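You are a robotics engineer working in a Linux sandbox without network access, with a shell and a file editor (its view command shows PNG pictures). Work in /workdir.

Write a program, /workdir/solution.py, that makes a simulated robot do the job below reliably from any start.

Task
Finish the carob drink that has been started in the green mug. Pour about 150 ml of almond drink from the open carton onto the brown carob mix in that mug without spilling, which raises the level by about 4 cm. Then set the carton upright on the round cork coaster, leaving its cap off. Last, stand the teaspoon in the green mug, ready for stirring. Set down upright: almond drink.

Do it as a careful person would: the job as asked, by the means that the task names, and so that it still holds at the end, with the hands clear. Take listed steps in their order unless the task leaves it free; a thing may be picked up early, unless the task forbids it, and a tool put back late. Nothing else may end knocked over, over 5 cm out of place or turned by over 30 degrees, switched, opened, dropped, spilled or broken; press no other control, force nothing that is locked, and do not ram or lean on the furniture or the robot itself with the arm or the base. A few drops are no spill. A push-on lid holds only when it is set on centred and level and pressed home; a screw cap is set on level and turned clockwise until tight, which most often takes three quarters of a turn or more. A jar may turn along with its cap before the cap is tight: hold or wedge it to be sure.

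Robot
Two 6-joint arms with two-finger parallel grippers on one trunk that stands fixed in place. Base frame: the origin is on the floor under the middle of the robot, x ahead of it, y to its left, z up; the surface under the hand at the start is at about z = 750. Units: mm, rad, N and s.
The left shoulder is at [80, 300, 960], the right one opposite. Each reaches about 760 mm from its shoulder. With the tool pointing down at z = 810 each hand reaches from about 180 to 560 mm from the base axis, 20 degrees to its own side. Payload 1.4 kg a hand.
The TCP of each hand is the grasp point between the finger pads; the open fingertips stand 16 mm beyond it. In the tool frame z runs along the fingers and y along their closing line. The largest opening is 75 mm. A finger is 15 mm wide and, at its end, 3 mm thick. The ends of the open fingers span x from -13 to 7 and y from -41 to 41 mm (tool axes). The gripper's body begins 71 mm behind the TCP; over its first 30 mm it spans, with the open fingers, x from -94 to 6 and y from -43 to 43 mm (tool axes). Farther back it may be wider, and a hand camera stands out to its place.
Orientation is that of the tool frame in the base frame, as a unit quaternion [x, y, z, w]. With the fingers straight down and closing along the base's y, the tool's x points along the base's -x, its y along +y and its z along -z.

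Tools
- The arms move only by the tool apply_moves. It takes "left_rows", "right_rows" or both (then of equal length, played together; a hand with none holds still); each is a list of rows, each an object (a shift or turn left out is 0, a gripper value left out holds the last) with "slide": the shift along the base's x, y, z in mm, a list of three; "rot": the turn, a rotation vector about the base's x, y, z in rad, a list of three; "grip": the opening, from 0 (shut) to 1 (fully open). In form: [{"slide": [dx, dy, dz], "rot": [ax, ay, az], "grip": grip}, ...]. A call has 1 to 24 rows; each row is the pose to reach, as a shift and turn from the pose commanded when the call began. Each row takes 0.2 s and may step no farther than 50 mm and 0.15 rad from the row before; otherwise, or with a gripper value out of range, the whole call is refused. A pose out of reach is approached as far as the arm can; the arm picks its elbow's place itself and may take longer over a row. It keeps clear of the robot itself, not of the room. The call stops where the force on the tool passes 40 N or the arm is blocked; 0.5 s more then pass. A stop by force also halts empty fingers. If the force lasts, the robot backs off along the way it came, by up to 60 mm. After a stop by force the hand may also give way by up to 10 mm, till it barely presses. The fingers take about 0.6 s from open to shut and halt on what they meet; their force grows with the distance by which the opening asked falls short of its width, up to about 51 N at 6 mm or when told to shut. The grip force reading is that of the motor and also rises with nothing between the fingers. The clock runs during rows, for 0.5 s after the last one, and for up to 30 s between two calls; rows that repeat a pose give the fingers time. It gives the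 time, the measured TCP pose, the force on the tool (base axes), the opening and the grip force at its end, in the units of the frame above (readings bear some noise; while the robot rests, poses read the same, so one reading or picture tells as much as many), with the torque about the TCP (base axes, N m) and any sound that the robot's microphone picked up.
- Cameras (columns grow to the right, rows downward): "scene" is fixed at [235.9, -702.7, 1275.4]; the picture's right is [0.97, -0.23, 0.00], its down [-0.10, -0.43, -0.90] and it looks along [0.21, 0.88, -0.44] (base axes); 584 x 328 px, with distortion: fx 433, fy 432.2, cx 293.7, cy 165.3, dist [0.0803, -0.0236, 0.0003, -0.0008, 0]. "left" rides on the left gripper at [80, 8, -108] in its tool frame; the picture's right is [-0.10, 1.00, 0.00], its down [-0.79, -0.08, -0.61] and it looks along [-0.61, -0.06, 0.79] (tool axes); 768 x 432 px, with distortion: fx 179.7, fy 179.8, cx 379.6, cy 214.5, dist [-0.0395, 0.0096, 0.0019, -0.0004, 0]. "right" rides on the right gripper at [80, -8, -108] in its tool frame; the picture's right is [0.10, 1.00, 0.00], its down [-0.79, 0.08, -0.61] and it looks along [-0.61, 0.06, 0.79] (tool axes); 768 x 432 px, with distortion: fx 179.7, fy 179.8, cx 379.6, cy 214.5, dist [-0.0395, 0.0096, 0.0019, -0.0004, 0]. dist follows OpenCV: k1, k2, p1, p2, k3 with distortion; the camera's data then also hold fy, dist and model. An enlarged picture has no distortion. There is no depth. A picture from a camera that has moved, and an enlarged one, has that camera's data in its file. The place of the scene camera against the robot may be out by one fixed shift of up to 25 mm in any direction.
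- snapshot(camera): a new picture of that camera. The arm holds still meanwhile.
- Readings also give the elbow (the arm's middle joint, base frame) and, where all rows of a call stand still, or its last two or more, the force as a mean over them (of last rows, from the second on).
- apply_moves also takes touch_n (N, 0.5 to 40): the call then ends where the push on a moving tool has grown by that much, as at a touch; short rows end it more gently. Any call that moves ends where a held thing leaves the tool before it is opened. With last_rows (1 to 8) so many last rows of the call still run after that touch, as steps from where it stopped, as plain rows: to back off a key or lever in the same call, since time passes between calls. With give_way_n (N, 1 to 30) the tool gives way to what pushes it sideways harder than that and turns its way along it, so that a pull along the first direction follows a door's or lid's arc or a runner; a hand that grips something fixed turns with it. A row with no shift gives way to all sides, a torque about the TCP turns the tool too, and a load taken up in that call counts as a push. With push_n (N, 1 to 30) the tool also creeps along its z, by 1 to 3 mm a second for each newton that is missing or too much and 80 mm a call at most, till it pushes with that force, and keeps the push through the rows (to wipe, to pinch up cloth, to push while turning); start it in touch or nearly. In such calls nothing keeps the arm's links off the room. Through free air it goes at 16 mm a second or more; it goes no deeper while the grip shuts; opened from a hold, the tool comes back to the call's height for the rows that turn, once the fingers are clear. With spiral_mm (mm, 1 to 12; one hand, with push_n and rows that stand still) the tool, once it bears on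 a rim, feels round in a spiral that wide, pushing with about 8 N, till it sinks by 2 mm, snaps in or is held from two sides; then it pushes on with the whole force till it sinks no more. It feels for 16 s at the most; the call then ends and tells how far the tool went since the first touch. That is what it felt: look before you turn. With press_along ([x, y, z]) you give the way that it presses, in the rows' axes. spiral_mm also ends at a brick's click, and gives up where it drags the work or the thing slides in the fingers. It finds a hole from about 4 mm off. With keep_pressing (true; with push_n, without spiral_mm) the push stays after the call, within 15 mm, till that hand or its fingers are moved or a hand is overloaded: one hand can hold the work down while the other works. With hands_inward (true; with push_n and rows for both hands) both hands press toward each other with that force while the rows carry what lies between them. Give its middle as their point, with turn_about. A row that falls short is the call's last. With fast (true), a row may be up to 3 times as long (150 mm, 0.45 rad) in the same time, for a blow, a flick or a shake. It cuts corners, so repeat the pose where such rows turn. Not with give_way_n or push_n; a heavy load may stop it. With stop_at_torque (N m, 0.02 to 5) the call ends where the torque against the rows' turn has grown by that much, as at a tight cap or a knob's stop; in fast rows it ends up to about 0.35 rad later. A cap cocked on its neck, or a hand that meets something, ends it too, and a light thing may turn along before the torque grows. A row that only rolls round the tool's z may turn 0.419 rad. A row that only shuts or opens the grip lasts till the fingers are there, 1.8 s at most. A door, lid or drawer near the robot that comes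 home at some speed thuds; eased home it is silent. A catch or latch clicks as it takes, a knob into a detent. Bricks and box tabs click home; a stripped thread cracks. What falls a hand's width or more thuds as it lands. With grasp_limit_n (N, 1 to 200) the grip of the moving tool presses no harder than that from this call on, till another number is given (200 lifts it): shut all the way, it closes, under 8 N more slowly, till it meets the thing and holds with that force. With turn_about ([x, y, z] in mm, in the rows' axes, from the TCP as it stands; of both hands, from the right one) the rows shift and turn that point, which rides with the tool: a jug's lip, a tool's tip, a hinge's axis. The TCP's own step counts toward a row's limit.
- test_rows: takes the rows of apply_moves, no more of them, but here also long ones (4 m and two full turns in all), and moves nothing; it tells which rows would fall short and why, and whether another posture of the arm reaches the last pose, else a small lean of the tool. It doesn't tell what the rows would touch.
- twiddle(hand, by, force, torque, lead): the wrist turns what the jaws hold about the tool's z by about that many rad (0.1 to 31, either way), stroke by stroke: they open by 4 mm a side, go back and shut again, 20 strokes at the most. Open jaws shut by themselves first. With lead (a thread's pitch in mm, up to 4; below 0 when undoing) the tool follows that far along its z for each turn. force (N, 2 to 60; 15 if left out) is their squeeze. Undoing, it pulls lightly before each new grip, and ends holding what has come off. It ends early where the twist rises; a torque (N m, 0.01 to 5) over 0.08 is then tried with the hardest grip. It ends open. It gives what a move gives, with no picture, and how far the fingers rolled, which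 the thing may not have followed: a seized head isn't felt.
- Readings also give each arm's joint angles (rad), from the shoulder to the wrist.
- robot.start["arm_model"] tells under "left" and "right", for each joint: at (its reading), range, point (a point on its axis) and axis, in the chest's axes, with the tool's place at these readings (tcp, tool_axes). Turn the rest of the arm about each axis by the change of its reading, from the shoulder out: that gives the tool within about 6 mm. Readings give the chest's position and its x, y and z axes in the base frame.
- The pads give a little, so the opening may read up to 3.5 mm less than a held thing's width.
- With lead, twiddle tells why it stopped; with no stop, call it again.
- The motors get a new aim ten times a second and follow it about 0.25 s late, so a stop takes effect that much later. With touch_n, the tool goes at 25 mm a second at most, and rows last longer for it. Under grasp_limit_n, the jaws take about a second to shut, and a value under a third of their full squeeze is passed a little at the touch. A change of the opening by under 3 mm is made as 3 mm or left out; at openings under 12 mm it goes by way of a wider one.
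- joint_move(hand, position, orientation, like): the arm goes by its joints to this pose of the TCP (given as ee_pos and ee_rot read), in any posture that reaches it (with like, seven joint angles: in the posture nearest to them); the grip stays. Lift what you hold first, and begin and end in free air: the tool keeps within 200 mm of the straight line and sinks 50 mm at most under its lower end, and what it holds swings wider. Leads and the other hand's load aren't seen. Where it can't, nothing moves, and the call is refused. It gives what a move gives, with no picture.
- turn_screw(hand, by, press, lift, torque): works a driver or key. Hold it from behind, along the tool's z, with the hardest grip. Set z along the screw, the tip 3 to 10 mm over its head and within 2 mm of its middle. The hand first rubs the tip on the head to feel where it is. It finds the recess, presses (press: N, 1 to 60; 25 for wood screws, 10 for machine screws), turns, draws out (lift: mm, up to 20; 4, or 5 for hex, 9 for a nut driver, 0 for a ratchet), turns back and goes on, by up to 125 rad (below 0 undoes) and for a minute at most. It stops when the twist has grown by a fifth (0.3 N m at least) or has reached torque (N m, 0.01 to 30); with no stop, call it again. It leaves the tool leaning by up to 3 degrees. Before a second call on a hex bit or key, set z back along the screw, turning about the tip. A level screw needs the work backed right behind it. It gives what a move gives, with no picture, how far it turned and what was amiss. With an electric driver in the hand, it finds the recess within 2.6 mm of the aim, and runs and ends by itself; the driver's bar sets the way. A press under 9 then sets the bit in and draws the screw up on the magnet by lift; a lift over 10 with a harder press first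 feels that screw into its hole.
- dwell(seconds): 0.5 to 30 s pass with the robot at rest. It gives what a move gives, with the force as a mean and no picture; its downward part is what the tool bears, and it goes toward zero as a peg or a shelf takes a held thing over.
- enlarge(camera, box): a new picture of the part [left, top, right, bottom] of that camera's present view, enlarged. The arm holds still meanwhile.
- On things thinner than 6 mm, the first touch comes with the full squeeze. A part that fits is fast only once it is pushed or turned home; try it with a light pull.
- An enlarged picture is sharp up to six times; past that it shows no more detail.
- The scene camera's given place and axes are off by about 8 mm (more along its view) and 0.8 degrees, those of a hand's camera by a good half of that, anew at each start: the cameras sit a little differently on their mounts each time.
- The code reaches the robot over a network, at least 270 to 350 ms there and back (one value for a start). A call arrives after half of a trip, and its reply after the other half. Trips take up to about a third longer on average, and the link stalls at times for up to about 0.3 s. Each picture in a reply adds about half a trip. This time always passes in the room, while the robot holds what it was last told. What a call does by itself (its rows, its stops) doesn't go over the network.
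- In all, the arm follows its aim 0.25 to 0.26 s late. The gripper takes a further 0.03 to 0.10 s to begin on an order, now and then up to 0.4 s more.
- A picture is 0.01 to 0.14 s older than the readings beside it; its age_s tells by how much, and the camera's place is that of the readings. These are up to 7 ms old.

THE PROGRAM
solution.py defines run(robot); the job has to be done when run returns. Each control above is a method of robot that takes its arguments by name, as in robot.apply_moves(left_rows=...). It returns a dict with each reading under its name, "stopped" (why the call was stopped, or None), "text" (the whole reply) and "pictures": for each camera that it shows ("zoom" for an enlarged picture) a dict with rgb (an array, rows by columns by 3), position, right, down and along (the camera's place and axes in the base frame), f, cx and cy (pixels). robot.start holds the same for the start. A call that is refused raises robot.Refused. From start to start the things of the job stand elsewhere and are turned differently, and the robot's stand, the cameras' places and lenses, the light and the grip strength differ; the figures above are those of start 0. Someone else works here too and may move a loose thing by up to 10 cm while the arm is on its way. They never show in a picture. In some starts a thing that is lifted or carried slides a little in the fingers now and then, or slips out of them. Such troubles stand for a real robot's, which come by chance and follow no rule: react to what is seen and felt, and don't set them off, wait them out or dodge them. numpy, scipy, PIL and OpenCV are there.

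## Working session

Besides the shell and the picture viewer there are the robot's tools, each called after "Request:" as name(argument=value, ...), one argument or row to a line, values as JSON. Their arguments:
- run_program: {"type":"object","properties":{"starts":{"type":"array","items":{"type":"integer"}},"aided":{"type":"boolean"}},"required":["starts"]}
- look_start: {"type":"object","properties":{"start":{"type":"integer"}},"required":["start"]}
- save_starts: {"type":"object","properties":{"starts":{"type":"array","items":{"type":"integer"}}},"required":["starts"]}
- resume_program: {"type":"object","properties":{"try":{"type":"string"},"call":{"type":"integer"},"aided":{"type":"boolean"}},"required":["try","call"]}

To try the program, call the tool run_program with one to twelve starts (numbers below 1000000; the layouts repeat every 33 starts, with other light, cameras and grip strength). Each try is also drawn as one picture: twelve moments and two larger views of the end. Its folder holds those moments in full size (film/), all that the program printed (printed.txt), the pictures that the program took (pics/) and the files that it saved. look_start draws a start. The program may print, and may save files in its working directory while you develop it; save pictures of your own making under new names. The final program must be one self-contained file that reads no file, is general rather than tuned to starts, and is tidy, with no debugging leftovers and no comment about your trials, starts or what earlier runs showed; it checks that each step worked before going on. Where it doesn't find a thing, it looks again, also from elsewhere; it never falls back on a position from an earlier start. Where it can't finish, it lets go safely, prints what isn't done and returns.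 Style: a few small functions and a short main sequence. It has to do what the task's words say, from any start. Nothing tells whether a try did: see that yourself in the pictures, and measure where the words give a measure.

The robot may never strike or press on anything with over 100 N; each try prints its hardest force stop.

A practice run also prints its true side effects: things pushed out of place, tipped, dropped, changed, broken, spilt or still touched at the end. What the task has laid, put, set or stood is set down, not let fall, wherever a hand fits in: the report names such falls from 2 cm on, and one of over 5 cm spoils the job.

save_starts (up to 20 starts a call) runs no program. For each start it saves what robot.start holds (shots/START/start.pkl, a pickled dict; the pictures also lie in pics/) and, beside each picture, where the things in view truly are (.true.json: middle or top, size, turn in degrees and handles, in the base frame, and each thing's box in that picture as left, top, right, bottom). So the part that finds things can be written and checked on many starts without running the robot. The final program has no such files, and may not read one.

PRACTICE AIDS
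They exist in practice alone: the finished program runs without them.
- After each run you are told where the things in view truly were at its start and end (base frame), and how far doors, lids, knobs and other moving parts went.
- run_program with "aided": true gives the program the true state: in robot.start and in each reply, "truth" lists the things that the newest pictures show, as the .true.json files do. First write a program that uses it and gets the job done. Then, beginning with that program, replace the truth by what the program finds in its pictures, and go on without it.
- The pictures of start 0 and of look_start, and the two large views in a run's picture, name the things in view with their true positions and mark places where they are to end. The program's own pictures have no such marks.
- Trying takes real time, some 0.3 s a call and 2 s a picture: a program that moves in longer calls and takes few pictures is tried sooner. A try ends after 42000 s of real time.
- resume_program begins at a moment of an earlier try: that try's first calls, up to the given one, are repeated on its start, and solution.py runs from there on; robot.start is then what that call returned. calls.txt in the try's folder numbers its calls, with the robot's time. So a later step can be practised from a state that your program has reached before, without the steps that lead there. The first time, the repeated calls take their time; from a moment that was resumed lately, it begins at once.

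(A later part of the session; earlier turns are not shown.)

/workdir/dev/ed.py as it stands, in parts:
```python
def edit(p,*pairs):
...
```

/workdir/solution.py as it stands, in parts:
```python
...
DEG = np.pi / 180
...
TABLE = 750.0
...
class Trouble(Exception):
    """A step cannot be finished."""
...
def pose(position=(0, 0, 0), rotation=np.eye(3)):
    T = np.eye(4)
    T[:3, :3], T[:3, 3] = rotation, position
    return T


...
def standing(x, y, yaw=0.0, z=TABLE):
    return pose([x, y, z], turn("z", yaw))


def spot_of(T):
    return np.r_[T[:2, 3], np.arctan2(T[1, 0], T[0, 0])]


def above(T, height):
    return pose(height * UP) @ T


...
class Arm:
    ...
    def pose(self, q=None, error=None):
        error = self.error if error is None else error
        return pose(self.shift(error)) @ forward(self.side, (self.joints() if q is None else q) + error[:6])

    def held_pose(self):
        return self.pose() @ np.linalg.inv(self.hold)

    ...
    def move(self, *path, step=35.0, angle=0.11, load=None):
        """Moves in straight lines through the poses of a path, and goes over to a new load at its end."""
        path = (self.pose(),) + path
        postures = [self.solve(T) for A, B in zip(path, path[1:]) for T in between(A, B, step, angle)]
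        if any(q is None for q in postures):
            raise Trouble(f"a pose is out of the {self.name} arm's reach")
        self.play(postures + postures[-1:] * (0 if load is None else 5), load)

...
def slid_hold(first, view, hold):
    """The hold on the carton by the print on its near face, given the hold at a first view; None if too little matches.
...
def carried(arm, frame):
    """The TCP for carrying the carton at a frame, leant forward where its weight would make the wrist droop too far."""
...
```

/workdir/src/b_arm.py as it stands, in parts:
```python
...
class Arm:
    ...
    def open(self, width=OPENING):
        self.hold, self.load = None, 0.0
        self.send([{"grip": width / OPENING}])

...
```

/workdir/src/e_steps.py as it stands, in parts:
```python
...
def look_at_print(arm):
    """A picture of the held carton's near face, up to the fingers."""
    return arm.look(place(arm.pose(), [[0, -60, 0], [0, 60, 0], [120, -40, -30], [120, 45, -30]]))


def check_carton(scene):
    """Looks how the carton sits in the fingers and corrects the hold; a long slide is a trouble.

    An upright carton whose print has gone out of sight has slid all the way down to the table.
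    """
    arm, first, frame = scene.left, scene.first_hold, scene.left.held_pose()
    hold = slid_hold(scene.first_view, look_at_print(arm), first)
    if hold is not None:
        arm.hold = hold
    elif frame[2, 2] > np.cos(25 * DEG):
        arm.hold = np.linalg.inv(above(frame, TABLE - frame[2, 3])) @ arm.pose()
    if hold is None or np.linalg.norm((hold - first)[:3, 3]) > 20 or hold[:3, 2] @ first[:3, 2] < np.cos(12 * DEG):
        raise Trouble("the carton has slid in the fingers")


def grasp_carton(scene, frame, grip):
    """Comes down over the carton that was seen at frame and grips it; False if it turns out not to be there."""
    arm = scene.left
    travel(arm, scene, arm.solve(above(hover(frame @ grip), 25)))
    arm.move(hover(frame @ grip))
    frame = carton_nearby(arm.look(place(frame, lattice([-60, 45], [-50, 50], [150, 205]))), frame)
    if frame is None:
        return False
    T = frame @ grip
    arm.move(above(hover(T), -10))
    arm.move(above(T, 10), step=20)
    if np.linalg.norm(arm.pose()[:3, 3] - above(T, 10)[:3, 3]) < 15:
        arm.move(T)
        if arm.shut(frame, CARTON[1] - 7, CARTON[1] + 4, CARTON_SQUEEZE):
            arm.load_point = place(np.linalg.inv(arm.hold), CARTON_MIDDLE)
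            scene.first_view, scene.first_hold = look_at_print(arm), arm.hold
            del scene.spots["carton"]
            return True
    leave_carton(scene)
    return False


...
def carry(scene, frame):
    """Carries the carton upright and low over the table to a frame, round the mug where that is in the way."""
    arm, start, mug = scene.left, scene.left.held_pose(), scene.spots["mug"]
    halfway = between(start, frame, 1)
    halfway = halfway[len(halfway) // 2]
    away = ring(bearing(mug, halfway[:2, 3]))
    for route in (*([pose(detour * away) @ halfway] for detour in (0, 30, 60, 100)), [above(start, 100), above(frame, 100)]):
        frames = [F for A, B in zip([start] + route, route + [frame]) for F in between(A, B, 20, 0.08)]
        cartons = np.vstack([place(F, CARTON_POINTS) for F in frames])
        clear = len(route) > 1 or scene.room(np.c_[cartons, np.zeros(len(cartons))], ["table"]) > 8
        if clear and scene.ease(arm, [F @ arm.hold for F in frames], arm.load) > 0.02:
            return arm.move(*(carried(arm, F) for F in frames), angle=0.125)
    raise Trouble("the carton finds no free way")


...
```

```bash
cd /workdir; cat src/c_see.py; cat dev/mk.sh; cat dev/harness.py
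```

```text
# ---------------------------------------------------------------- seeing

def picture_pose(picture):
    axes = np.c_[picture["right"], picture["down"], picture["along"]]
    return pose(picture["position"], Rotation.from_matrix(axes).as_matrix())


def project(camera, lens, points):
    """Pixels of points as a pinhole camera sees them; those behind it land far outside the picture."""
    local = (np.asarray(points, float) - camera[:3, 3]) @ camera[:3, :3]
    return local[..., :2] / np.maximum(local[..., 2:], 1.0) * lens["f"] + [lens["cx"], lens["cy"]]


def ramp(values, low, high):
    return np.clip((values - low) / (high - low), 0, 1).astype(np.float32)


class View:
    """A picture of a hand camera, split into the colour channels by which the things are told apart."""

    def __init__(self, arm, picture, box=None):
        self.arm, self.lens, self.box, self.q = arm, picture, box, arm.joints()
        logs = np.log(cv2.GaussianBlur(picture["rgb"].astype(np.float32), (0, 0), 0.7) + 6)
        light = logs.mean(2)
        if arm.white is None:
            grey = (light > np.percentile(light, 45)) & (np.ptp(logs, axis=2) < 0.4)
            arm.white = np.median((logs - light[..., None])[grey], axis=0)
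        red, green, blue = np.moveaxis(logs - arm.white, 2, 0)
        warm, greenness = red - blue, green - np.maximum(red, blue)
        yellowish = ramp(green - blue - 0.8 * (red - green), -0.1, 0.02) * ramp(greenness, 0.1, 0.03)
        cork = ramp(cv2.dilate(cv2.blur(warm, (5, 5)), np.ones((7, 7))), 0.5, 0.62)
        self.grain = max(picture["f"] / 300, 1.0)
        contrast = cv2.morphologyEx(light, cv2.MORPH_GRADIENT, np.ones((int(2 * self.grain) + 1,) * 2))
        self.channels = {"light": light, "pink": red + blue - 2 * green, "green": ramp(greenness, 0, 0.3),
                         "busy": ramp(contrast, 0.05, 0.17),
                         "cork": ramp(warm, 0.1, 0.6) * yellowish,
                         "beige": ramp(warm, 0.03, 0.3) * yellowish * (1 - cork)}

    def camera(self, error=None):
        return self.arm.pose(self.q, error) @ self.arm.true_mount(error)

    def pixels(self, points):
        return project(self.camera(), self.lens, points)

    def sample(self, channel, pixels):
        """Values of a channel at pixels, NaN outside the picture."""
        return map_coordinates(self.channels[channel], [pixels[..., 1], pixels[..., 0]], order=1, cval=np.nan)

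    def from_above(self, channel, z, centre, reach, cell):
        """A channel laid out on the level plane at height z, round a centre; also the steps of that grid."""
        steps = np.arange(-(reach // cell), reach // cell + 1) * cell
        x, y = np.meshgrid(centre[0] + steps, centre[1] + steps, indexing="ij")
        return self.sample(channel, self.pixels(np.dstack([x, y, np.full(x.shape, z)]))), steps


def mug_shape(u, v):
    """The opening from above, with the green wall showing on the +u side. Gives masks: colour, no colour."""
    r = np.hypot(u, v)
    return (r > 40) & (r < 52) & (u > 22), (r < 33) | ((r > 44) & (r < 54) & (u < 0))


def coaster_shape(u, v):
    r = np.hypot(u, v)
    return r < 46, (r > 55) & (r < 66)


def carton_shape(u, v):
    outside = np.maximum(abs(u) - CARTON[0] / 2, abs(v) - CARTON[1] / 2)
    return (outside < -2) & (np.hypot(u, v) > 20), ((outside > 3) & (outside < 13)) | (np.hypot(u, v) < 10)


def spoon_shape(u, v):
    """The bowl lies on the +u side. The room beyond the two ends counts most, as an edge would run on there."""
    handle = np.maximum(abs(v) - np.interp(u, [-70, 26], [5, 2]), abs(u + 20) - 50)
    outside = np.minimum(handle, 14.5 * (np.hypot((u - 48) / 22, v / 14.5) - 1))
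    return outside < 0.8, (outside > 7) * (outside < 20) * np.where(abs(v) < 10, 7, 1)


def matches(layout, steps, shape, angles, strictness=1.0):
    """The places where a shape fits into a layout from above, the best first: score, offset from the centre and angle."""
    cell = steps[1] - steps[0]
    span = np.arange(-(90 // cell), 90 // cell + 1) * cell
    x, y = np.meshgrid(span, span, indexing="ij")
    layout, scores = np.nan_to_num(layout).astype(np.float32), []
    for angle in angles:
        on, off = shape(x * np.cos(angle) + y * np.sin(angle), y * np.cos(angle) - x * np.sin(angle))
        scores.append(cv2.filter2D(layout, -1, (on / on.sum() - strictness * off / off.sum()).astype(np.float32),
                                   borderType=cv2.BORDER_CONSTANT))
    score = np.max(scores, axis=0)
    for _ in range(5):
        i, j = np.unravel_index(score.argmax(), score.shape)
        yield score[i, j], steps[[i, j]], angles[np.argmax([each[i, j] for each in scores])]
        score[np.hypot(steps[:, None] - steps[i], steps - steps[j]) < 35] = 0


def mug_outline(eye):
    """Edges seen from `eye`, in the thing's own frame: points, their way along the edge and way into the colour."""
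    out, towards = ring(np.arange(0, 360, 7.5) * DEG), unit(eye * [1, 1, 0])
    near, heights = out[out @ towards > 0.4], np.linspace(10, 85, 9)
    edges = [(near * 37.9 + 95 * UP, np.cross(UP, near), near), (near * 36.1 + 2 * UP, np.cross(UP, near), -near)]
    cosine = (36.0 + 0.035 * eye[2]) / np.hypot(eye[0], eye[1])
    for side in (-1, 1) if cosine < 0.6 else ():
        normal = turn("z", side * np.arccos(cosine)) @ towards
        edges.append((np.outer(36.0 + 0.035 * heights, normal) + np.outer(heights, UP), UP, -normal))
    return edges


def coaster_outline(eye):
    out = ring(np.arange(0, 360, 9) * DEG)
    heights = np.where(out @ eye > COASTER_RADIUS, 2.5, 5.6)
    return [(out * 48.4 + np.outer(heights, UP), np.cross(UP, out), -out)]


def carton_outline(eye):
    """The beige parts: the top, the foot of the broad faces and the flap folded down on the narrow faces."""
    edges, spread = [], np.linspace(-0.85, 0.85, 12)
    for normal in ring(np.arange(4) * np.pi / 2):
        along = np.cross(UP, normal)
        edge = normal * [45.3, 29.0, 0] + np.outer(spread, along * CARTON / 2)
        facing, narrow = (eye - edge[0]) @ normal, abs(normal[0]) > 0.5
        if eye[2] > CARTON[2] + 8 and not (facing > 0 and narrow):
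            edges.append((edge + CARTON[2] * UP, along, -normal))
        if facing > 25 and not narrow:
            edges.append((edge + UP, along, UP))
        if facing > 25 and narrow:
            edges += [(normal * 46 + 162.5 * UP + np.outer(np.linspace(4, 24, 8), slope), slope, UP)
                      for slope in (UP + along, UP - along)]
            if eye[2] < CARTON[2]:
                edges.append((edge + CARTON[2] * UP, along, -UP))
    return edges


# For each thing: colour channel, height of its top, shape from above, angles to try and outline
THINGS = {
    "mug": ("green", MUG_TOP, mug_shape, np.arange(0, 360, 20) * DEG, mug_outline),
    "coaster": ("cork", COASTER_TOP, coaster_shape, [0.0], coaster_outline),
    "carton": ("beige", TABLE + CARTON[2], carton_shape, np.arange(0, 180, 7.5) * DEG, carton_outline),
}
# How firmly a fit holds x, y and yaw to their first guess; round things have no yaw to fit
HOLD = {"mug": [0.02, 0.02, 1000], "coaster": [0.02, 0.02, 1000], "carton": [0.02, 0.02, 1]}


def trace(view, name, T, reach):
    """Finds the edges of a thing that is near the pose T: rows of own point, pixel and edge normal; and their share."""
    channel, outline = THINGS[name][0], THINGS[name][4]
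    edges = outline(place(np.linalg.inv(T), view.camera()[:3, 3]))
    points, along, inward = (np.vstack([np.broadcast_to(edge[i], edge[0].shape) for edge in edges]) for i in range(3))
    pixels = view.pixels(place(T, points))
    normals = unit(view.pixels(place(T, points + along)) - pixels)[:, ::-1] * [-1, 1]
    normals *= np.sign(np.sum((view.pixels(place(T, points + inward)) - pixels) * normals, axis=1))[:, None]
    offsets = np.arange(-reach - 1.5, reach + 1.6, 0.25) * view.grain
    profiles = view.sample(channel, pixels[:, None] + normals[:, None] * offsets[:, None])
    rises = np.nan_to_num(profiles[:, 12:] - profiles[:, :-12])
    peaks, index = rises.argmax(1), np.arange(rises.shape[1])
    good = ~np.isnan(profiles).any(1) & (rises.max(1) > 0.35) & (peaks > 1) & (peaks < index[-2])
    weights = np.clip(rises - 0.6 * rises.max(1, keepdims=True), 0, None) * (abs(index - peaks[:, None]) < 8) + 1e-9
    found = pixels + normals * (weights @ offsets[6:-6] / weights.sum(1))[:, None]
    return np.c_[points, found, normals][good], good.mean()


def misfit(view, camera, edges, T):
    """How far the traced edges lie from those of a thing at the pose T, in units of the tracing noise."""
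    gaps = project(camera, view.lens, place(T, edges[:, :3])) - edges[:, 3:5]
    return np.sum(gaps * edges[:, 5:7], axis=1) / view.grain


def refine(view, name, guess, frame=standing, hold=None, share=0.4, reach=8):
    """Fits the three numbers of a thing's frame to its edges; gives them and the edges, or None if too few fit."""
    values, camera, hold = guess, view.camera(), HOLD[name] if hold is None else hold
    for width in (reach, 5, 4):
        edges, found = trace(view, name, frame(*values), width)
        if found < share:
            return None
        values = least_squares(lambda x: np.r_[misfit(view, camera, edges, frame(*x)), (x - guess) * hold],
                               values, loss="soft_l1", x_scale=[1, 1, 0.02]).x
    fitting = abs(misfit(view, camera, edges, frame(*values))) < 3
    return (values, edges) if found * fitting.mean() >= share else None


def spot_thing(view, name, centre=(500, 100), reach=450):
    """Looks for the mug, coaster or carton in one view; gives its spot (x, y, yaw) and traced edges, or None.

    The worse a place matches in colour, the more of the thing's edges have to show there.
    """
    channel, top, shape, angles, _ = THINGS[name]
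    for score, offset, angle in matches(*view.from_above(channel, top, centre, reach, 3), shape, angles):
        guess = np.r_[centre[:2] + offset, angle if name == "carton" else 0.0]
        found = score > 0.5 and refine(view, name, guess, share=0.46 / score)
        if found:
            return found
    return None


def carton_nearby(view, frame):
    """The carton's frame as seen from close by; None if it does not stand about where the given frame has it."""
    def quality(T):
        edges, found = trace(view, "carton", T, 4)
        return found * np.mean(1 / (1 + misfit(view, view.camera(), edges, T) ** 2))

    fits = [refine(view, "carton", guess, lambda *shift: frame @ pose(shift), [0.2, 0.1, 0.2], share=0.28, reach=16)
            for guess in lattice([0], [0, -5, 5, -10, 10], [0, -5, 5])]
    found = max((frame @ pose(fit[0]) for fit in fits if fit and len(fit[1]) >= 12), key=quality, default=None)
    return found if found is not None and np.linalg.norm(found - frame) < 18 else None


def spot_spoon(view, centre, reach, z=TABLE):
    """Looks for the spoon lying level at height z, coarsely and then finely; gives its spot (x, y, yaw), or None."""
    angles = np.arange(0, 360, 5) * DEG
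    for cell, span in ((2.5, reach + 90), (1.0, 100)):
        layout, steps = view.from_above("busy", z + 7, centre, span, cell)
        disc = cv2.getStructuringElement(cv2.MORPH_ELLIPSE, (int(12 / cell) + 1,) * 2)
        solid = cv2.morphologyEx(np.nan_to_num(layout), cv2.MORPH_CLOSE, disc)
        score, offset, angle = next(matches(solid, steps, spoon_shape, angles, strictness=2.2))
        centre, angles = centre[:2] + offset, angle + np.arange(-4, 5) * DEG
    return np.r_[centre, angle] if score > 0.58 else None


def bare_table(view, spoon):
    """Gives a function that tells for points near the spoon how far the table round them is bare, but for the spoon."""
    layout, steps = view.from_above("busy", TABLE, spoon, 250, 2)
    u, v, _ = np.moveaxis(lattice(steps, steps, [0]).reshape(*layout.shape, 3) @ turn("z", spoon[2]), 2, 0)
    bare = (cv2.blur(np.nan_to_num(layout, nan=1), (3, 3)) < 0.55) | ((abs(u) < 86) & (abs(v) < 30))
    room = 2 * cv2.distanceTransform(bare.astype(np.uint8), cv2.DIST_L2, 3)
    return lambda points: map_coordinates(room, (points[:, :2] - spoon[:2] - steps[0]).T / 2, order=0)


def drink_level(view, mug, lowest, highest):
    """Height of the drink over the table, read where it meets the far wall of the mug; None if that is unclear."""
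    eye, heights = view.camera()[:3, 3], np.arange(lowest - 3, highest + 4, 0.5)
    out = ring(bearing(eye, mug) + np.linspace(-45, 45, 41) * DEG)
    points = np.r_[mug[:2], TABLE] + (33.2 + 0.035 * heights)[:, None, None] * out + heights[:, None, None] * UP
    at_rim = points + (eye - points) * (MUG_TOP - points[..., 2:]) / (eye[2] - points[..., 2:])
    pink = np.where(np.linalg.norm(at_rim[..., :2] - mug[:2], axis=2) < MUG_INNER - 1.5,
                    view.sample("pink", view.pixels(points)), np.nan)
    bands = np.lib.stride_tricks.sliding_window_view(pink, 6, axis=0).mean(2)
    steps = np.ma.masked_invalid(bands[:-8] - bands[8:])
    strength = np.where(steps.count(1) >= 10, np.ma.median(steps, axis=1).filled(0), 0)
    if strength.max() < 0.02:
        return None
    weights = np.clip(strength - 0.7 * strength.max(), 0, None) * (abs(np.arange(len(strength)) - strength.argmax()) < 8)
    return weights @ (heights[:len(strength)] + 3.25) / weights.sum()


def stream_width(view, mug):
    """The width of the stream, a bright bar across the mug's mouth; 0 if there is none, or only drops."""
    mouth = standing(mug[0], mug[1], bearing(mug, view.camera()[:2, 3]), MUG_TOP)
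    points = place(mouth, lattice(np.arange(-15, 15, 0.5), np.arange(-26, 26, 0.25), [0])).reshape(60, -1, 3)
    light = np.exp(view.sample("light", view.pixels(points)))
    excess = light / cv2.morphologyEx(light, cv2.MORPH_OPEN, np.ones((1, 57))) - 1
    profile = np.percentile(cv2.dilate(excess, np.ones((1, 21))), 25, axis=0)
    if not profile.max() > 0.42:
        return 0.0
    near = excess[:, abs(np.arange(len(profile)) - profile.argmax()) < 30]
    return 0.25 * np.median(np.sum(near > near.max(1, keepdims=True) / 2, axis=1))


def matching_pixels(*views):
    """Rows of two pixels, one in each view, that show the same detail."""
    details = (view.channels["light"] - cv2.blur(view.channels["light"], (41, 41)) for view in views)
    sift = cv2.SIFT_create(contrastThreshold=0.02)
    (old, olds), (new, news) = (sift.detectAndCompute(np.uint8(255 * ramp(d, -0.85, 0.85)), None) for d in details)
    pairs = cv2.BFMatcher().knnMatch(olds, news, 2) if min(len(old), len(new)) > 1 else []
    return np.reshape([old[a.queryIdx].pt + new[a.trainIdx].pt for a, b in pairs if a.distance < 0.75 * b.distance], (-1, 4))


def slid_hold(first, view, hold):
    """The hold on the carton by the print on its near face, given the hold at a first view; None if too little matches.

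    The carton can slide down and pivot between the pads; it also rocks sideways a little, which is fitted but not kept.
    """
    def after(down, pivot, rock=0.0):
        return pose([0, rock, down]) @ hold @ pose(rotation=turn("y", pivot * DEG))

    mount, pixels = view.arm.true_mount(), matching_pixels(first, view)
    camera, lens = hold @ mount, first.lens
    rays = np.c_[pixels[:, :2] - [lens["cx"], lens["cy"]], np.full(len(pixels), lens["f"])] @ camera[:3, :3].T
    points = camera[:3, 3] - rays / rays[:, :1] * (camera[0, 3] + CARTON[0] / 2)
    on_face = abs(points[:, 1]) < 26
    if on_face.sum() < 12:
        return None
    fit = least_squares(lambda slide: (project(after(*slide) @ mount, view.lens, points) - pixels[:, 2:])[on_face].ravel(),
                        np.zeros(3), loss="cauchy", f_scale=2)
    return after(*fit.x[:2]) if np.sum(abs(fit.fun).reshape(-1, 2).max(1) < 3) >= 12 else None


def newcomer(empty, view, mug):
    """The points of the largest thin thing that has come into view over the mug, taken as upright over its middle."""
    before, near = empty.channels["light"], np.ones((5, 5))
    shade = cv2.medianBlur(np.uint8(255 * ramp(view.channels["light"] - before, -1, 1)), 31) / np.float32(127.5) - 1
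    after = view.channels["light"] - shade
    view.channels["change"] = np.maximum(after - cv2.dilate(before, near), cv2.erode(before, near) - after)
    aside, height = np.meshgrid(np.arange(-70, 71), np.arange(-30, 71))
    across = ring(bearing(mug, view.camera()[:2, 3]) + np.pi / 2)
    points = np.r_[mug[:2], MUG_TOP] + aside[..., None] * across + height[..., None] * UP
    changed = view.sample("change", view.pixels(points)) > 0.07
    labels = cv2.connectedComponents(cv2.dilate(np.uint8(changed), near))[1]
    return points[changed & (labels == np.bincount(labels[changed], minlength=1).argmax())]


def find_fingertips(views):
    """Pixels of the open fingertips, from pictures of them against different backgrounds; None if unclear."""
    light = np.max([view.channels["light"] - np.percentile(view.channels["light"], 80) for view in views], axis=0)
    dark = cv2.morphologyEx((light < -0.5).astype(np.uint8), cv2.MORPH_OPEN, np.ones((3, 3), np.uint8))
    count, labels, stats, _ = cv2.connectedComponentsWithStats(dark)
    rooted = [i for i in range(1, count) if i in labels[-1]]
    tips = []
    for i in sorted(rooted, key=lambda i: stats[i, cv2.CC_STAT_AREA])[-2:]:
        top = stats[i, cv2.CC_STAT_TOP]
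        tips.append([np.nonzero(labels[top:top + 4] == i)[1].mean(), top])
    expected = project(views[0].arm.mount, views[0].lens, FINGERTIPS)
    if len(tips) != 2 or abs(np.array(sorted(tips)) - expected).max() > 75:
        return None
    return views[0].lens, np.array(sorted(tips))


def gather(views, slack):
    """The places where things were seen to stand, as (name, spot), and the sightings, as (view, place's index, edges).

    A thing that is seen farther than slack from where it was seen before counts as standing in a new place.
    """
    stands, sightings = [], []
    for view, name in itertools.product(views, THINGS):
        found = spot_thing(view, name)
        if found is None:
            continue
        spot, edges = found
        same = [i for i, (other, known) in enumerate(stands)
                if other == name and apart(spot, known) < slack and abs(wrap(spot[2] - known[2], np.pi)) < slack / 100]
        if not same:
            same, stands = [len(stands)], stands + [(name, spot)]
        edges[:, :2] *= np.sign(np.cos(spot[2] - stands[same[0]][1][2]))
        sightings.append((view, same[0], edges))
    return stands, sightings


def adjust(arms, stands, sightings, tolerance):
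    """Fits the arms' errors and the spots together to all traced edges; sets the errors and gives the spots."""
    size, first = len(ERROR_SPREAD), np.array([spot for _, spot in stands])
    hold, views = np.array([HOLD[name] for name, _ in stands]), {view for view, _, _ in sightings}

    def unpack(x):
        return dict(zip(arms, x[:2 * size].reshape(2, -1) * ERROR_SPREAD)), x[2 * size:].reshape(-1, 3)

    def residuals(x):
        errors, spots = unpack(x)
        cameras, frames = {view: view.camera(errors[view.arm]) for view in views}, [standing(*spot) for spot in spots]
        gaps = np.concatenate([misfit(view, cameras[view], edges, frames[i]) for view, i, edges in sightings]) / tolerance
        tips = [(project(arm.true_mount(errors[arm]), arm.tips[0], FINGERTIPS) - arm.tips[1]).ravel() / 2
                for arm in arms if arm.tips]
        return np.concatenate([0.6 * gaps / (1 + gaps ** 2) ** 0.25, x[:2 * size], ((spots - first) * hold).ravel(), *tips])

    start = np.r_[np.concatenate([arm.error / ERROR_SPREAD for arm in arms]), first.ravel()]
    errors, spots = unpack(least_squares(residuals, start, x_scale="jac", ftol=1e-5, max_nfev=40).x)
    for arm in arms:
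        arm.error = errors[arm]
    return spots


def calibrate(arms, views):
    """Works out the arms' errors, going through the views anew as the fit gets better; gives the things' spots."""
    for slack, tolerance in ((120, 3.0), (15, 1.0), (8, 1.0)):
        stands, sightings = gather(views, slack)
        if any(sum(view.arm is arm for view, _, _ in sightings) < 4 for arm in arms):
            raise Trouble("too little of the things is in sight")
        spots = adjust(arms, stands, sightings, tolerance)
    support = np.bincount([i for _, i, _ in sightings], [len(edges) for _, _, edges in sightings])
    return {stands[i][0]: spots[i] for i in np.argsort(support)}


#!/bin/bash
cd /workdir; cat src/[a-y]_*.py dev/harness.py > solution.py; python3 -m py_compile solution.py && echo built

import pickle, os, traceback
np.set_printoptions(precision=0, suppress=True, linewidth=200)
NAMES = {'carton': 'almond drink carton', 'mug': 'mug', 'coaster': 'coaster', 'spoon': 'teaspoon'}
REC = None
def say(*a, key=False):
    line = ' '.join([f'[{REC.n()}]'] + [str(x) for x in a]); REC.lines.append(line)
    if key: print(line[:260])
class Rec:
    def __init__(s, robot, base=0):
        s._r = robot; s.start = robot.start; s.Refused = robot.Refused; s.log = [('start', {}, robot.start)]; s.truth = {}; s._t(robot.start); s.base = base; s.lines = []; s.states = {}; s.scene = None; s.marks = {}
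    def n(s): return s.base + len(s.log) - 1
    def _t(s, r):
        for t in r.get('truth') or []: s.truth[t['name']] = t
    def __getattr__(s, n):
        def f(**kw):
            if s.scene: s.marks[s.n() + 1] = snapshot_state(s.scene)
            r = getattr(s._r, n)(**kw); s.log.append((n, kw, r)); s._t(r)
            if r.get('stopped'): say('!! stopped', r['stopped'][:75], key=s.base == 0)
            for k in r:
                if 'reach' in k or 'short' in k or 'sound' in k or 'hear' in k: say('!!', k, r[k], key=True)
            return r
        return f
    def save(s):
        open('trace.txt', 'w').write('\n'.join(s.lines) + '\n'); pickle.dump((s.states, s.marks, s.base), open('states.pkl', 'wb'))
        if type(s._r).__name__ != 'Replay': pickle.dump(s.log, open('log.pkl', 'wb'))
def true_spot(name):
    t = REC.truth.get(NAMES[name])
    if t is None: return None
    a = np.radians(t['yaw']); c = np.array(t['centre'][:2])
    return np.r_[c - (18.5 * np.array([np.cos(a), np.sin(a)]) if name == 'mug' else 0), a]
def versus(name, spot):
    t = true_spot(name)
    if t is None or spot is None: return ''
    return f'err {(spot - t)[:2]}' + (f' {np.degrees(wrap(spot[2] - t[2], np.pi if name == "carton" else 2 * np.pi)):.0f}deg' if name in ('carton', 'spoon') else '')
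def held(arm, name):
    t = REC.truth.get(NAMES[name])
    if arm.hold is None: return ''
    E = arm.held_pose(); o = f'tilt {np.degrees(np.arccos(E[2, 2])):.1f} load {arm.load:.1f} w {arm.read("grip_width"):.1f}'
    if t is None: return o
    d = t['centre'] - place(E, [0, 0, 101.5 if name == 'carton' else 7])
    return o + f' | true-est own {d @ E[:3, :3]} tilt {t["tilt"]}'
def snapshot_state(scene):
    return dict(spots=dict(scene.spots), rest={k: v for k, v in scene.__dict__.items() if k not in ('left', 'right', 'arms', 'spots', 'first_view')}, arms={a.name: {k: v for k, v in a.__dict__.items() if k not in ('robot', 'readings') and not isinstance(v, View)} for a in scene.arms})
def traced(name, after=None, key=False, state=False):
    f = globals()[name]
    def g(*a, **k):
        if state: say('>', name, f't={REC.log[-1][2].get("clock", "")}')
        try: r = f(*a, **k)
        except Trouble as e: say(name, 'raised', e); raise
        if after: say(name, after(r, *a, **k), key=key)
        return r
    g.__name__ = name; globals()[name] = g
    for k, v in STEPS.items():
        if v is f: STEPS[k] = g
exec(open('/workdir/dev/traces.py').read())
_Scene = Scene
class Scene(_Scene):
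    def __init__(s, robot):
        _Scene.__init__(s, robot); REC.scene = s
_run = run
def run(robot):
    global REC
    REC = Rec(robot)
    try:
        if robot.start['clock'] > 1:
            name, call, *code = open('/workdir/dev/resume.txt').read().split(None, 2); REC.base = int(call)
            states, marks, _ = pickle.load(open(f'/workdir/runs/{name}/states.pkl', 'rb')); st = marks[int(call) + 1]
            if states:
                old = pickle.loads(states[max(k for k in states if k <= int(call))]); old['spots'] = st['spots']
                for n in SIDE: old['arms'][n].update(st['arms'][n])
                st = old
            scene = _Scene.__new__(Scene); scene.__dict__.update(st['rest']); scene.spots = st['spots']; scene.arms = []
            for n in SIDE:
                a = Arm.__new__(Arm); a.__dict__.update(st['arms'][n]); a.robot, a.readings = REC, dict(robot.start); scene.arms.append(a)
            scene.left, scene.right = scene.arms; REC.scene = scene
            exec(code[0], globals(), dict(scene=scene, robot=REC))
        else: _run(REC)
    except Exception: print(traceback.format_exc()[-400:])
    finally: REC.save()
```

```bash
cd /workdir; cp -r src dev/src_v3; cat dev/ed.py; cat dev/traces.py; sed -n 1,200p runs/031_start67/trace.txt | sed -n '/\[9[0-9]\]/,/\[125\]/p' | cut -c1-200 | head -50
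```

```text
def edit(p,*pairs):
    p='/workdir/'+p; s=open(p).read()
    for a,b in zip(pairs[::2],pairs[1::2]):
        if isinstance(a,tuple):
            i=s.index(a[0]); j=s.index(a[1],i+1) if a[1] else len(s); s=s[:i]+b+s[j:]
        else:
            assert a in s,a; s=s.replace(a,b)
    open(p,'w').write(s)
for n in ('pour_drink', 'set_carton_on_coaster', 'stand_spoon', 'take_carton', 'take_spoon', 'let_go'): traced(n, state=True)
traced('survey', lambda r, sc: [(n, versus(n, s)) for n, s in sc.spots.items()] + [a.tips is not None for a in sc.arms], state=True)
traced('sight', lambda r, arm, name, *a: f'{arm.name} {name} ' + (f'{r[0][:2]} {versus(name, r[0])}' if r else 'NONE'))
traced('grasp_carton', lambda r, sc, f, g: f'{r} pitch {np.degrees(np.arcsin(-g[2, 2])):.0f} ' + (f'hold-grip {(sc.left.hold - g)[:3, 3]} w {sc.left.held_width}' if r else ''))
traced('drink_level', lambda r, v, mug, *a: f'{r and round(r, 1)} t={REC.scene.left.readings["clock"]} {versus("mug", mug)} {held(REC.scene.left, "carton")}')
traced('stream_width', lambda r, *a: r)
traced('read_level', lambda r, sc: f'{r} {sc.level and round(sc.level, 1)} goal {sc.goal and round(sc.goal, 1)}', key=True)
traced('slid_hold', lambda r, f, v, h: r is not None and f'{(r - h)[:3, 3]} {np.degrees(rotvec(h[:3, :3].T @ r[:3, :3]))[1]:.1f}deg')
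traced('check_carton', lambda r, sc: held(sc.left, 'carton'))
traced('coaster_shows', lambda r, v, s: f'{r} {trace(v, "coaster", standing(*s), 8)[1]:.2f}')
traced('newcomer', lambda r, e, v, mug: f'{len(r)} ' + (f'{r[r[:, 2].argmin()] - np.r_[mug[:2], MUG_TOP]}' if len(r) else '') + (f' expect {place(REC.scene.right.held_pose(), SPOON_TIP) - np.r_[mug[:2], MUG_TOP]} {held(REC.scene.right, "spoon")}' if REC.scene.right.hold is not None else ''))
traced('carry', lambda r, sc, g: f'off {(sc.left.held_pose() - g)[:3, 3]} {held(sc.left, "carton")}')
traced('set_down', lambda r, sc, f: f'{sc.spots["carton"][:2]} aim {f[:2, 3]}')
traced('touch_down', lambda r, arm, T: f'off {(arm.pose() - T)[:3, 3]}')
traced('grasp_spoon', lambda r, sc, f, g: f'{r} z {g[:3, 2] * 100} w {sc.right.held_width}')
traced('lay_spoon', lambda r, sc, f: f'{sc.spots["spoon"][:2]}')
_matches = matches
def matches(layout, steps, shape, *a, **k):
    for r in _matches(layout, steps, shape, *a, **k):
        if shape is spoon_shape and steps[1] - steps[0] == 1: say(f'spoon score {r[0]:.2f}')
        yield r
traced('lift_carton', lambda r, sc: held(sc.left, 'carton') + f' droop {sc.left.droop(sc.left.pose()):.2f}')
traced('get_ready_to_pour', lambda r, sc: f'heading {np.degrees(r):.0f}')
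if os.path.exists('/workdir/dev/only.txt'):
    for k in list(STEPS):
        if STEPS[k].__name__ not in open('/workdir/dev/only.txt').read().split(): del STEPS[k]
[90] stream_width 0.0
[90] drink_level 36.4 t=149.9 err [-5. -1.] tilt 77.4 load 10.0 w 58.5 | true-est own [ 5. -2.  2.] tilt 78
[92] stream_width 3.25
[92] drink_level 40.0 t=151.6 err [-5. -1.] tilt 82.3 load 10.1 w 58.5 | true-est own [ 4. -2.  0.] tilt 83
[94] stream_width 3.0
[94] drink_level 46.2 t=153.5 err [-5. -1.] tilt 83.2 load 9.8 w 58.5 | true-est own [ 4. -2.  0.] tilt 84
[96] stream_width 3.25
[96] drink_level 53.5 t=155.4 err [-5. -1.] tilt 84.7 load 9.3 w 58.5 | true-est own [ 4. -1.  1.] tilt 86
[97] stream_width 3.5
[97] drink_level 56.6 t=155.4 err [-5. -1.] tilt 84.7 load 9.3 w 58.5 | true-est own [ 4. -1.  1.] tilt 86
[99] drink_level 58.9 t=161.0 err [-5. -1.] tilt 1.0 load 8.2 w 58.5 | true-est own [ 2. -1. -8.] tilt 2
[99] read_level True 58.9 goal 62.7
[99] > set_carton_on_coaster t=
[101] sight right coaster [584.  54.] err [-3. -2.]
[103] slid_hold [ 0.  0. 16.] 0.2deg
[103] check_carton tilt 0.8 load 8.2 w 58.5 | true-est own [ 2. -1. -4.] tilt 2
[104] !! stopped stopped in row 7 (left hand): the arm was blocked; the commanded pose is now the measured one
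[104] carry raised the left arm was stopped: stopped in row 7 (left hand): the arm was blocked; the commanded pose is now the measured one
[104] set_carton_on_coaster raised the left arm was stopped: stopped in row 7 (left hand): the arm was blocked; the commanded pose is now the measured one
[104] > let_go t=171.2
[106] lift_carton tilt 0.5 load 7.5 w 58.2 | true-est own [ 1.  1. -7.] tilt 2 droop 0.18
[107] carry off [1. 3. 6.] tilt 1.1 load 5.5 w 58.2 | true-est own [ -5.  -3. -10.] tilt 3
[110] set_down [461. 282.] aim [457. 284.]
[114] > set_carton_on_coaster t=196.3
[114] > take_carton t=196.3
[117] sight left carton [466. 267.] err [1. 0.] -1deg
[120] grasp_carton False pitch 30 
[122] sight left carton [467. 269.] err [2. 2.] -1deg
[123] !! left hand out of reach, approached as far as the arm can row 16 (row 16: joint 4 at its end (1 is at the shoulder); short by 4.0 mm and 0.052 rad)
[130] grasp_carton True pitch 30 hold-grip [ 0.  0. -0.] w 58.8
[132] lift_carton tilt 1.0 load 8.8 w 58.5 | true-est own [-4. -2. -2.] tilt 2 droop 0.11
[134] sight right coaster [585.  55.] err [-2. -1.]
[136] slid_hold [0. 0. 0.] -0.4deg
[136] check_carton tilt 1.0 load 8.8 w 58.5 | true-est own [-4. -2. -1.] tilt 2
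[137] carry off [-1. -1. 14.] tilt 3.4 load 7.3 w 58.5 | true-est own [-1. -1. -3.] tilt 4
[138] slid_hold [0. 0. 0.] -0.4deg
[138] check_carton tilt 3.4 load 7.3 w 58.5 | true-est own [-1. -1. -2.] tilt 4
[139] coaster_shows True 0.78
[142] set_down [588.  54.] aim [585.  55.]
[146] sight left carton [593.  50.] err [ 4. -5.] -1deg
[146] coaster_shows True 0.68
[146] > stand_spoon t=
[147] > take_spoon t=260.5
[149] spoon score 0.92
[149] sight right spoon [ 400. -251.] err [-6.  4.] -1deg
[151] spoon score 0.91
[151] sight right spoon [ 402. -256.] err [-4. -1.] 1deg
[154] spoon score 0.89
[154] sight right spoon [ 403. -254.] err [-3.  2.] -1deg
[161] touch_down off [-0. -0. -6.]
```

```bash
cd /workdir/dev; python3 - <<'E'
import pickle, numpy as np
np.set_printoptions(precision=3, suppress=True, linewidth=200)
L=pickle.load(open('../runs/031_start67/log.pkl','rb'))
for i in (103,104,106,107):
    n,kw,r=L[i]
    print(i,n)
    if 'left_rows' in kw:
        for row in kw['left_rows']: print('  ',np.round(row['slide'],1),np.round(row['rot'],3))
        print(r['text'][:900])
E
```

```text
103 enlarge
104 apply_moves
   [ 23.8 -19.5  31.8] [-0.052 -0.082  0.046]
   [ 34.2 -35.6  34.7] [-0.082 -0.072  0.091]
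   [ 41.1 -50.2  27.6] [-0.093 -0.022  0.138]
   [ 51.6 -65.7  30.4] [-0.118 -0.013  0.183]
   [ 62.1 -80.9  32.7] [-0.142 -0.004  0.228]
   [ 72.5 -95.8  34.8] [-0.165  0.006  0.274]
   [ 65.8 -92.7  16. ] [-0.142  0.039  0.276]
clock: 171.2
left_ee_pos: [551.4, 60.7, 920.4]
left_ee_rot: [0.187, 0.851, -0.099, 0.48]
left_force: [0.4, -1.0, -1.1]
left_wrist_torque: [0.09, 0.21, 0.03]
left_grip_width: 58.2
left_gripper_force: 23.0
left_joint angles: [0.464, 0.466, 0.0, 1.808, -0.159, 1.609, 0.01]
left_elbow: [184.1, 237.9, 1196.1]
right_ee_pos: [399.7, -52.2, 1090.5]
right_ee_rot: [-0.26, 0.914, 0.107, 0.293]
right_force: [-0.2, -0.1, -0.5]
right_wrist_torque: [-0.03, 0.02, 0.01]
right_grip_width: 75.0
right_gripper_force: 0.0
right_joint angles: [0.621, 0.225, 0.0, 1.21, 1.073, 1.566, 0.068]
right_elbow: [124.1, -253.9, 1217.0]
left joints allow a turn about the tool's z of: [2.094, -2.094]
chest position: [-0.1, -0.1, 960.0]
chest axes: [[1.0, 0.0, 0.0], [0.0, 1.0, 0.0], [0.0, 0.0, 1.0]]
stops so far: 1
stopped in row 7 (left hand): the arm was blocked; the commanded pose is now the measured one
106 apply_moves
   [-7.4  2.5 24.3] [-0.042 -0.099  0.004]
   [-17.9   6.4  21.7] [-0.052 -0.131  0.006]
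   [-20.8   7.6  -4.7] [-0.018 -0.063  0.005]
clock: 174.7
left_ee_pos: [537.3, 66.5, 937.7]
left_ee_rot: [0.181, 0.829, -0.1, 0.519]
left_force: [0.0, 0.2, -6.1]
left_wrist_torque: [-0.08, 0.02, -0.01]
left_grip_width: 58.2
left_gripper_force: 22.5
left_joint angles: [0.475, 0.368, 0.0, 1.951, -0.29, 1.632, 0.005]
left_elbow: [162.1, 247.1, 1206.2]
right_ee_pos: [399.7, -52.1, 1090.6]
right_ee_rot: [-0.26, 0.914, 0.107, 0.293]
right_force: [0.5, -1.3, 0.3]
right_wrist_torque: [0.01, -0.02, -0.02]
right_grip_width: 75.0
right_gripper_force: 0.0
right_joint angles: [0.621, 0.225, 0.0, 1.21, 1.073, 1.566, 0.068]
right_elbow: [124.1, -253.9, 1217.0]
left joints allow a turn about the tool's z of: [2.094, -1.92]
chest position: [0.0, -0.1, 960.0]
chest axes: [[1.0, 0.0, -0.0001], [0.0, 1.0, 0.0], [0.0001, 0.0, 1.0]]
stops so far: 1
107 apply_moves
   [-2.2  7.8 25.8] [-0.058 -0.057  0.081]
   [-11.2  19.   13.6] [-0.053 -0.005  0.161]
   [-16.3  28.2  11.3] [-0.072  0.007  0.242]
   [-21.4  37.4   8.8] [-0.089  0.019  0.322]
   [-26.5  46.6   6.1] [-0.105  0.031  0.403]
   [-31.6  55.9   3.2] [-0.119  0.043  0.484]
   [-36.6  65.3   0.1] [-0.132  0.054  0.566]
   [-35.5  71.1  10.3] [-0.169  0.042  0.645]
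   [-40.5  80.7   6.7] [-0.18   0.052  0.726]
   [-44.9  90.1  -8.5] [-0.167  0.075  0.81 ]
   [-49.9 100.1 -11.5] [-0.173  0.08   0.891]
   [-54.8 110.1 -14.2] [-0.178  0.082  0.97 ]
   [-59.5 120.1 -16.8] [-0.182  0.082  1.047]
   [-64.  130.2 -19.2] [-0.184  0.08   1.123]
   [-68.4 140.3 -21.4] [-0.185  0.077  1.196]
   [-72.5 150.3 -23.5] [-0.185  0.072  1.266]
   [-76.4 160.4 -25.5] [-0.185  0.068  1.333]
   [-80.2 170.3 -27.7] [-0.185  0.066  1.398]
   [-83.9 180.2 -29.9] [-0.186  0.065  1.461]
   [-89.  186.7 -36.8] [-0.2    0.102  1.522]
   [-93.5 197.  -39.2] [-0.201  0.107  1.59 ]
   [-98.3 207.4 -41.4] [-0.201  0.113  1.658]
   [-101.5  208.9  -45.7] [-0.185  0.119  1.659]
clock: 180.2
left_ee_pos: [447.5, 258.2, 930.8]
left_ee_rot: [-0.522, 0.683, 0.281, 0.426]
left_force: [-1.8, 1.3, -5.4]
left_wrist_torque: [0.0, 0.02, 0.0]
left_grip_width: 58.2
left_gripper_force: 22.8
left_joint angles: [0.433, 0.51, 0.0, 1.576, 1.232, 2.634, 1.843]
left_elbow: [194.9, 237.0, 1189.9]
right_ee_pos: [399.7, -52.1, 1090.6]
right_ee_rot: [-0.26, 0.914, 0.107, 0.293]
right_force: [-0.1, -0.9, -0.3]
right_wrist_torque: [0.02, 0.03, 0.01]
right_grip_width: 75.0
right_gripper_force: 0.2
right_joint angles: [0.621, 0.225, 0.0, 1.21, 1.073, 1.566, 0.068]
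right_elbow: [124.1, -253.9, 1217.0]
left joints allow a turn about the tool's z of: [4.014, -0.175]
chest position: [0.0, -0.1, 960.0]
chest axes: [[1.0, 0.0, -0.0001], [0.0, 1.0, -0.0001], [0.0001, 0.0001, 1.0]]
stops so far: 1
```

```bash
cd /workdir/dev; python3 - <<'E'
from ed import edit
edit('src/e_steps.py',
'''            return arm.move(*(carried(arm, F) for F in frames), angle=0.125)''',
'''            return arm.move(*(carried(arm, F) for F in frames + frames[-1:] * 2), angle=0.125)''',
('def check_carton(scene):','def grasp_carton'),
'''def correct_hold(scene):
    """Looks how the carton sits in the fingers and corrects the hold; False after a long slide.

    An upright carton whose print has gone out of sight has slid all the way down to the table.
    """
    arm, first, frame = scene.left, scene.first_hold, scene.left.held_pose()
    hold = slid_hold(scene.first_view, look_at_print(arm), first)
    if hold is None:
        if frame[2, 2] > np.cos(25 * DEG):
            arm.hold = np.linalg.inv(above(frame, TABLE - frame[2, 3])) @ arm.pose()
        return False
    arm.hold = hold
    return np.linalg.norm((hold - first)[:3, 3]) < 20 and hold[:3, 2] @ first[:3, 2] > np.cos(12 * DEG)


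def check_carton(scene):
    if not correct_hold(scene):
        raise Trouble("the carton has slid in the fingers")


''')
edit('src/f_main.py',
'''    arm = scene.left
    frame = standing(*spot_of(arm.held_pose()))
''','''    arm = scene.left
    correct_hold(scene)
    frame = standing(*spot_of(arm.held_pose()))
''')
E
cd /workdir; cat src/[a-y]_*.py > solution.py; python3 -m pyflakes solution.py 2>&1 | head; awk 'length>125' solution.py | wc -l; wc -l solution.py
```

```text
python3.13: No module named pyflakes
0
1479 solution.py
```

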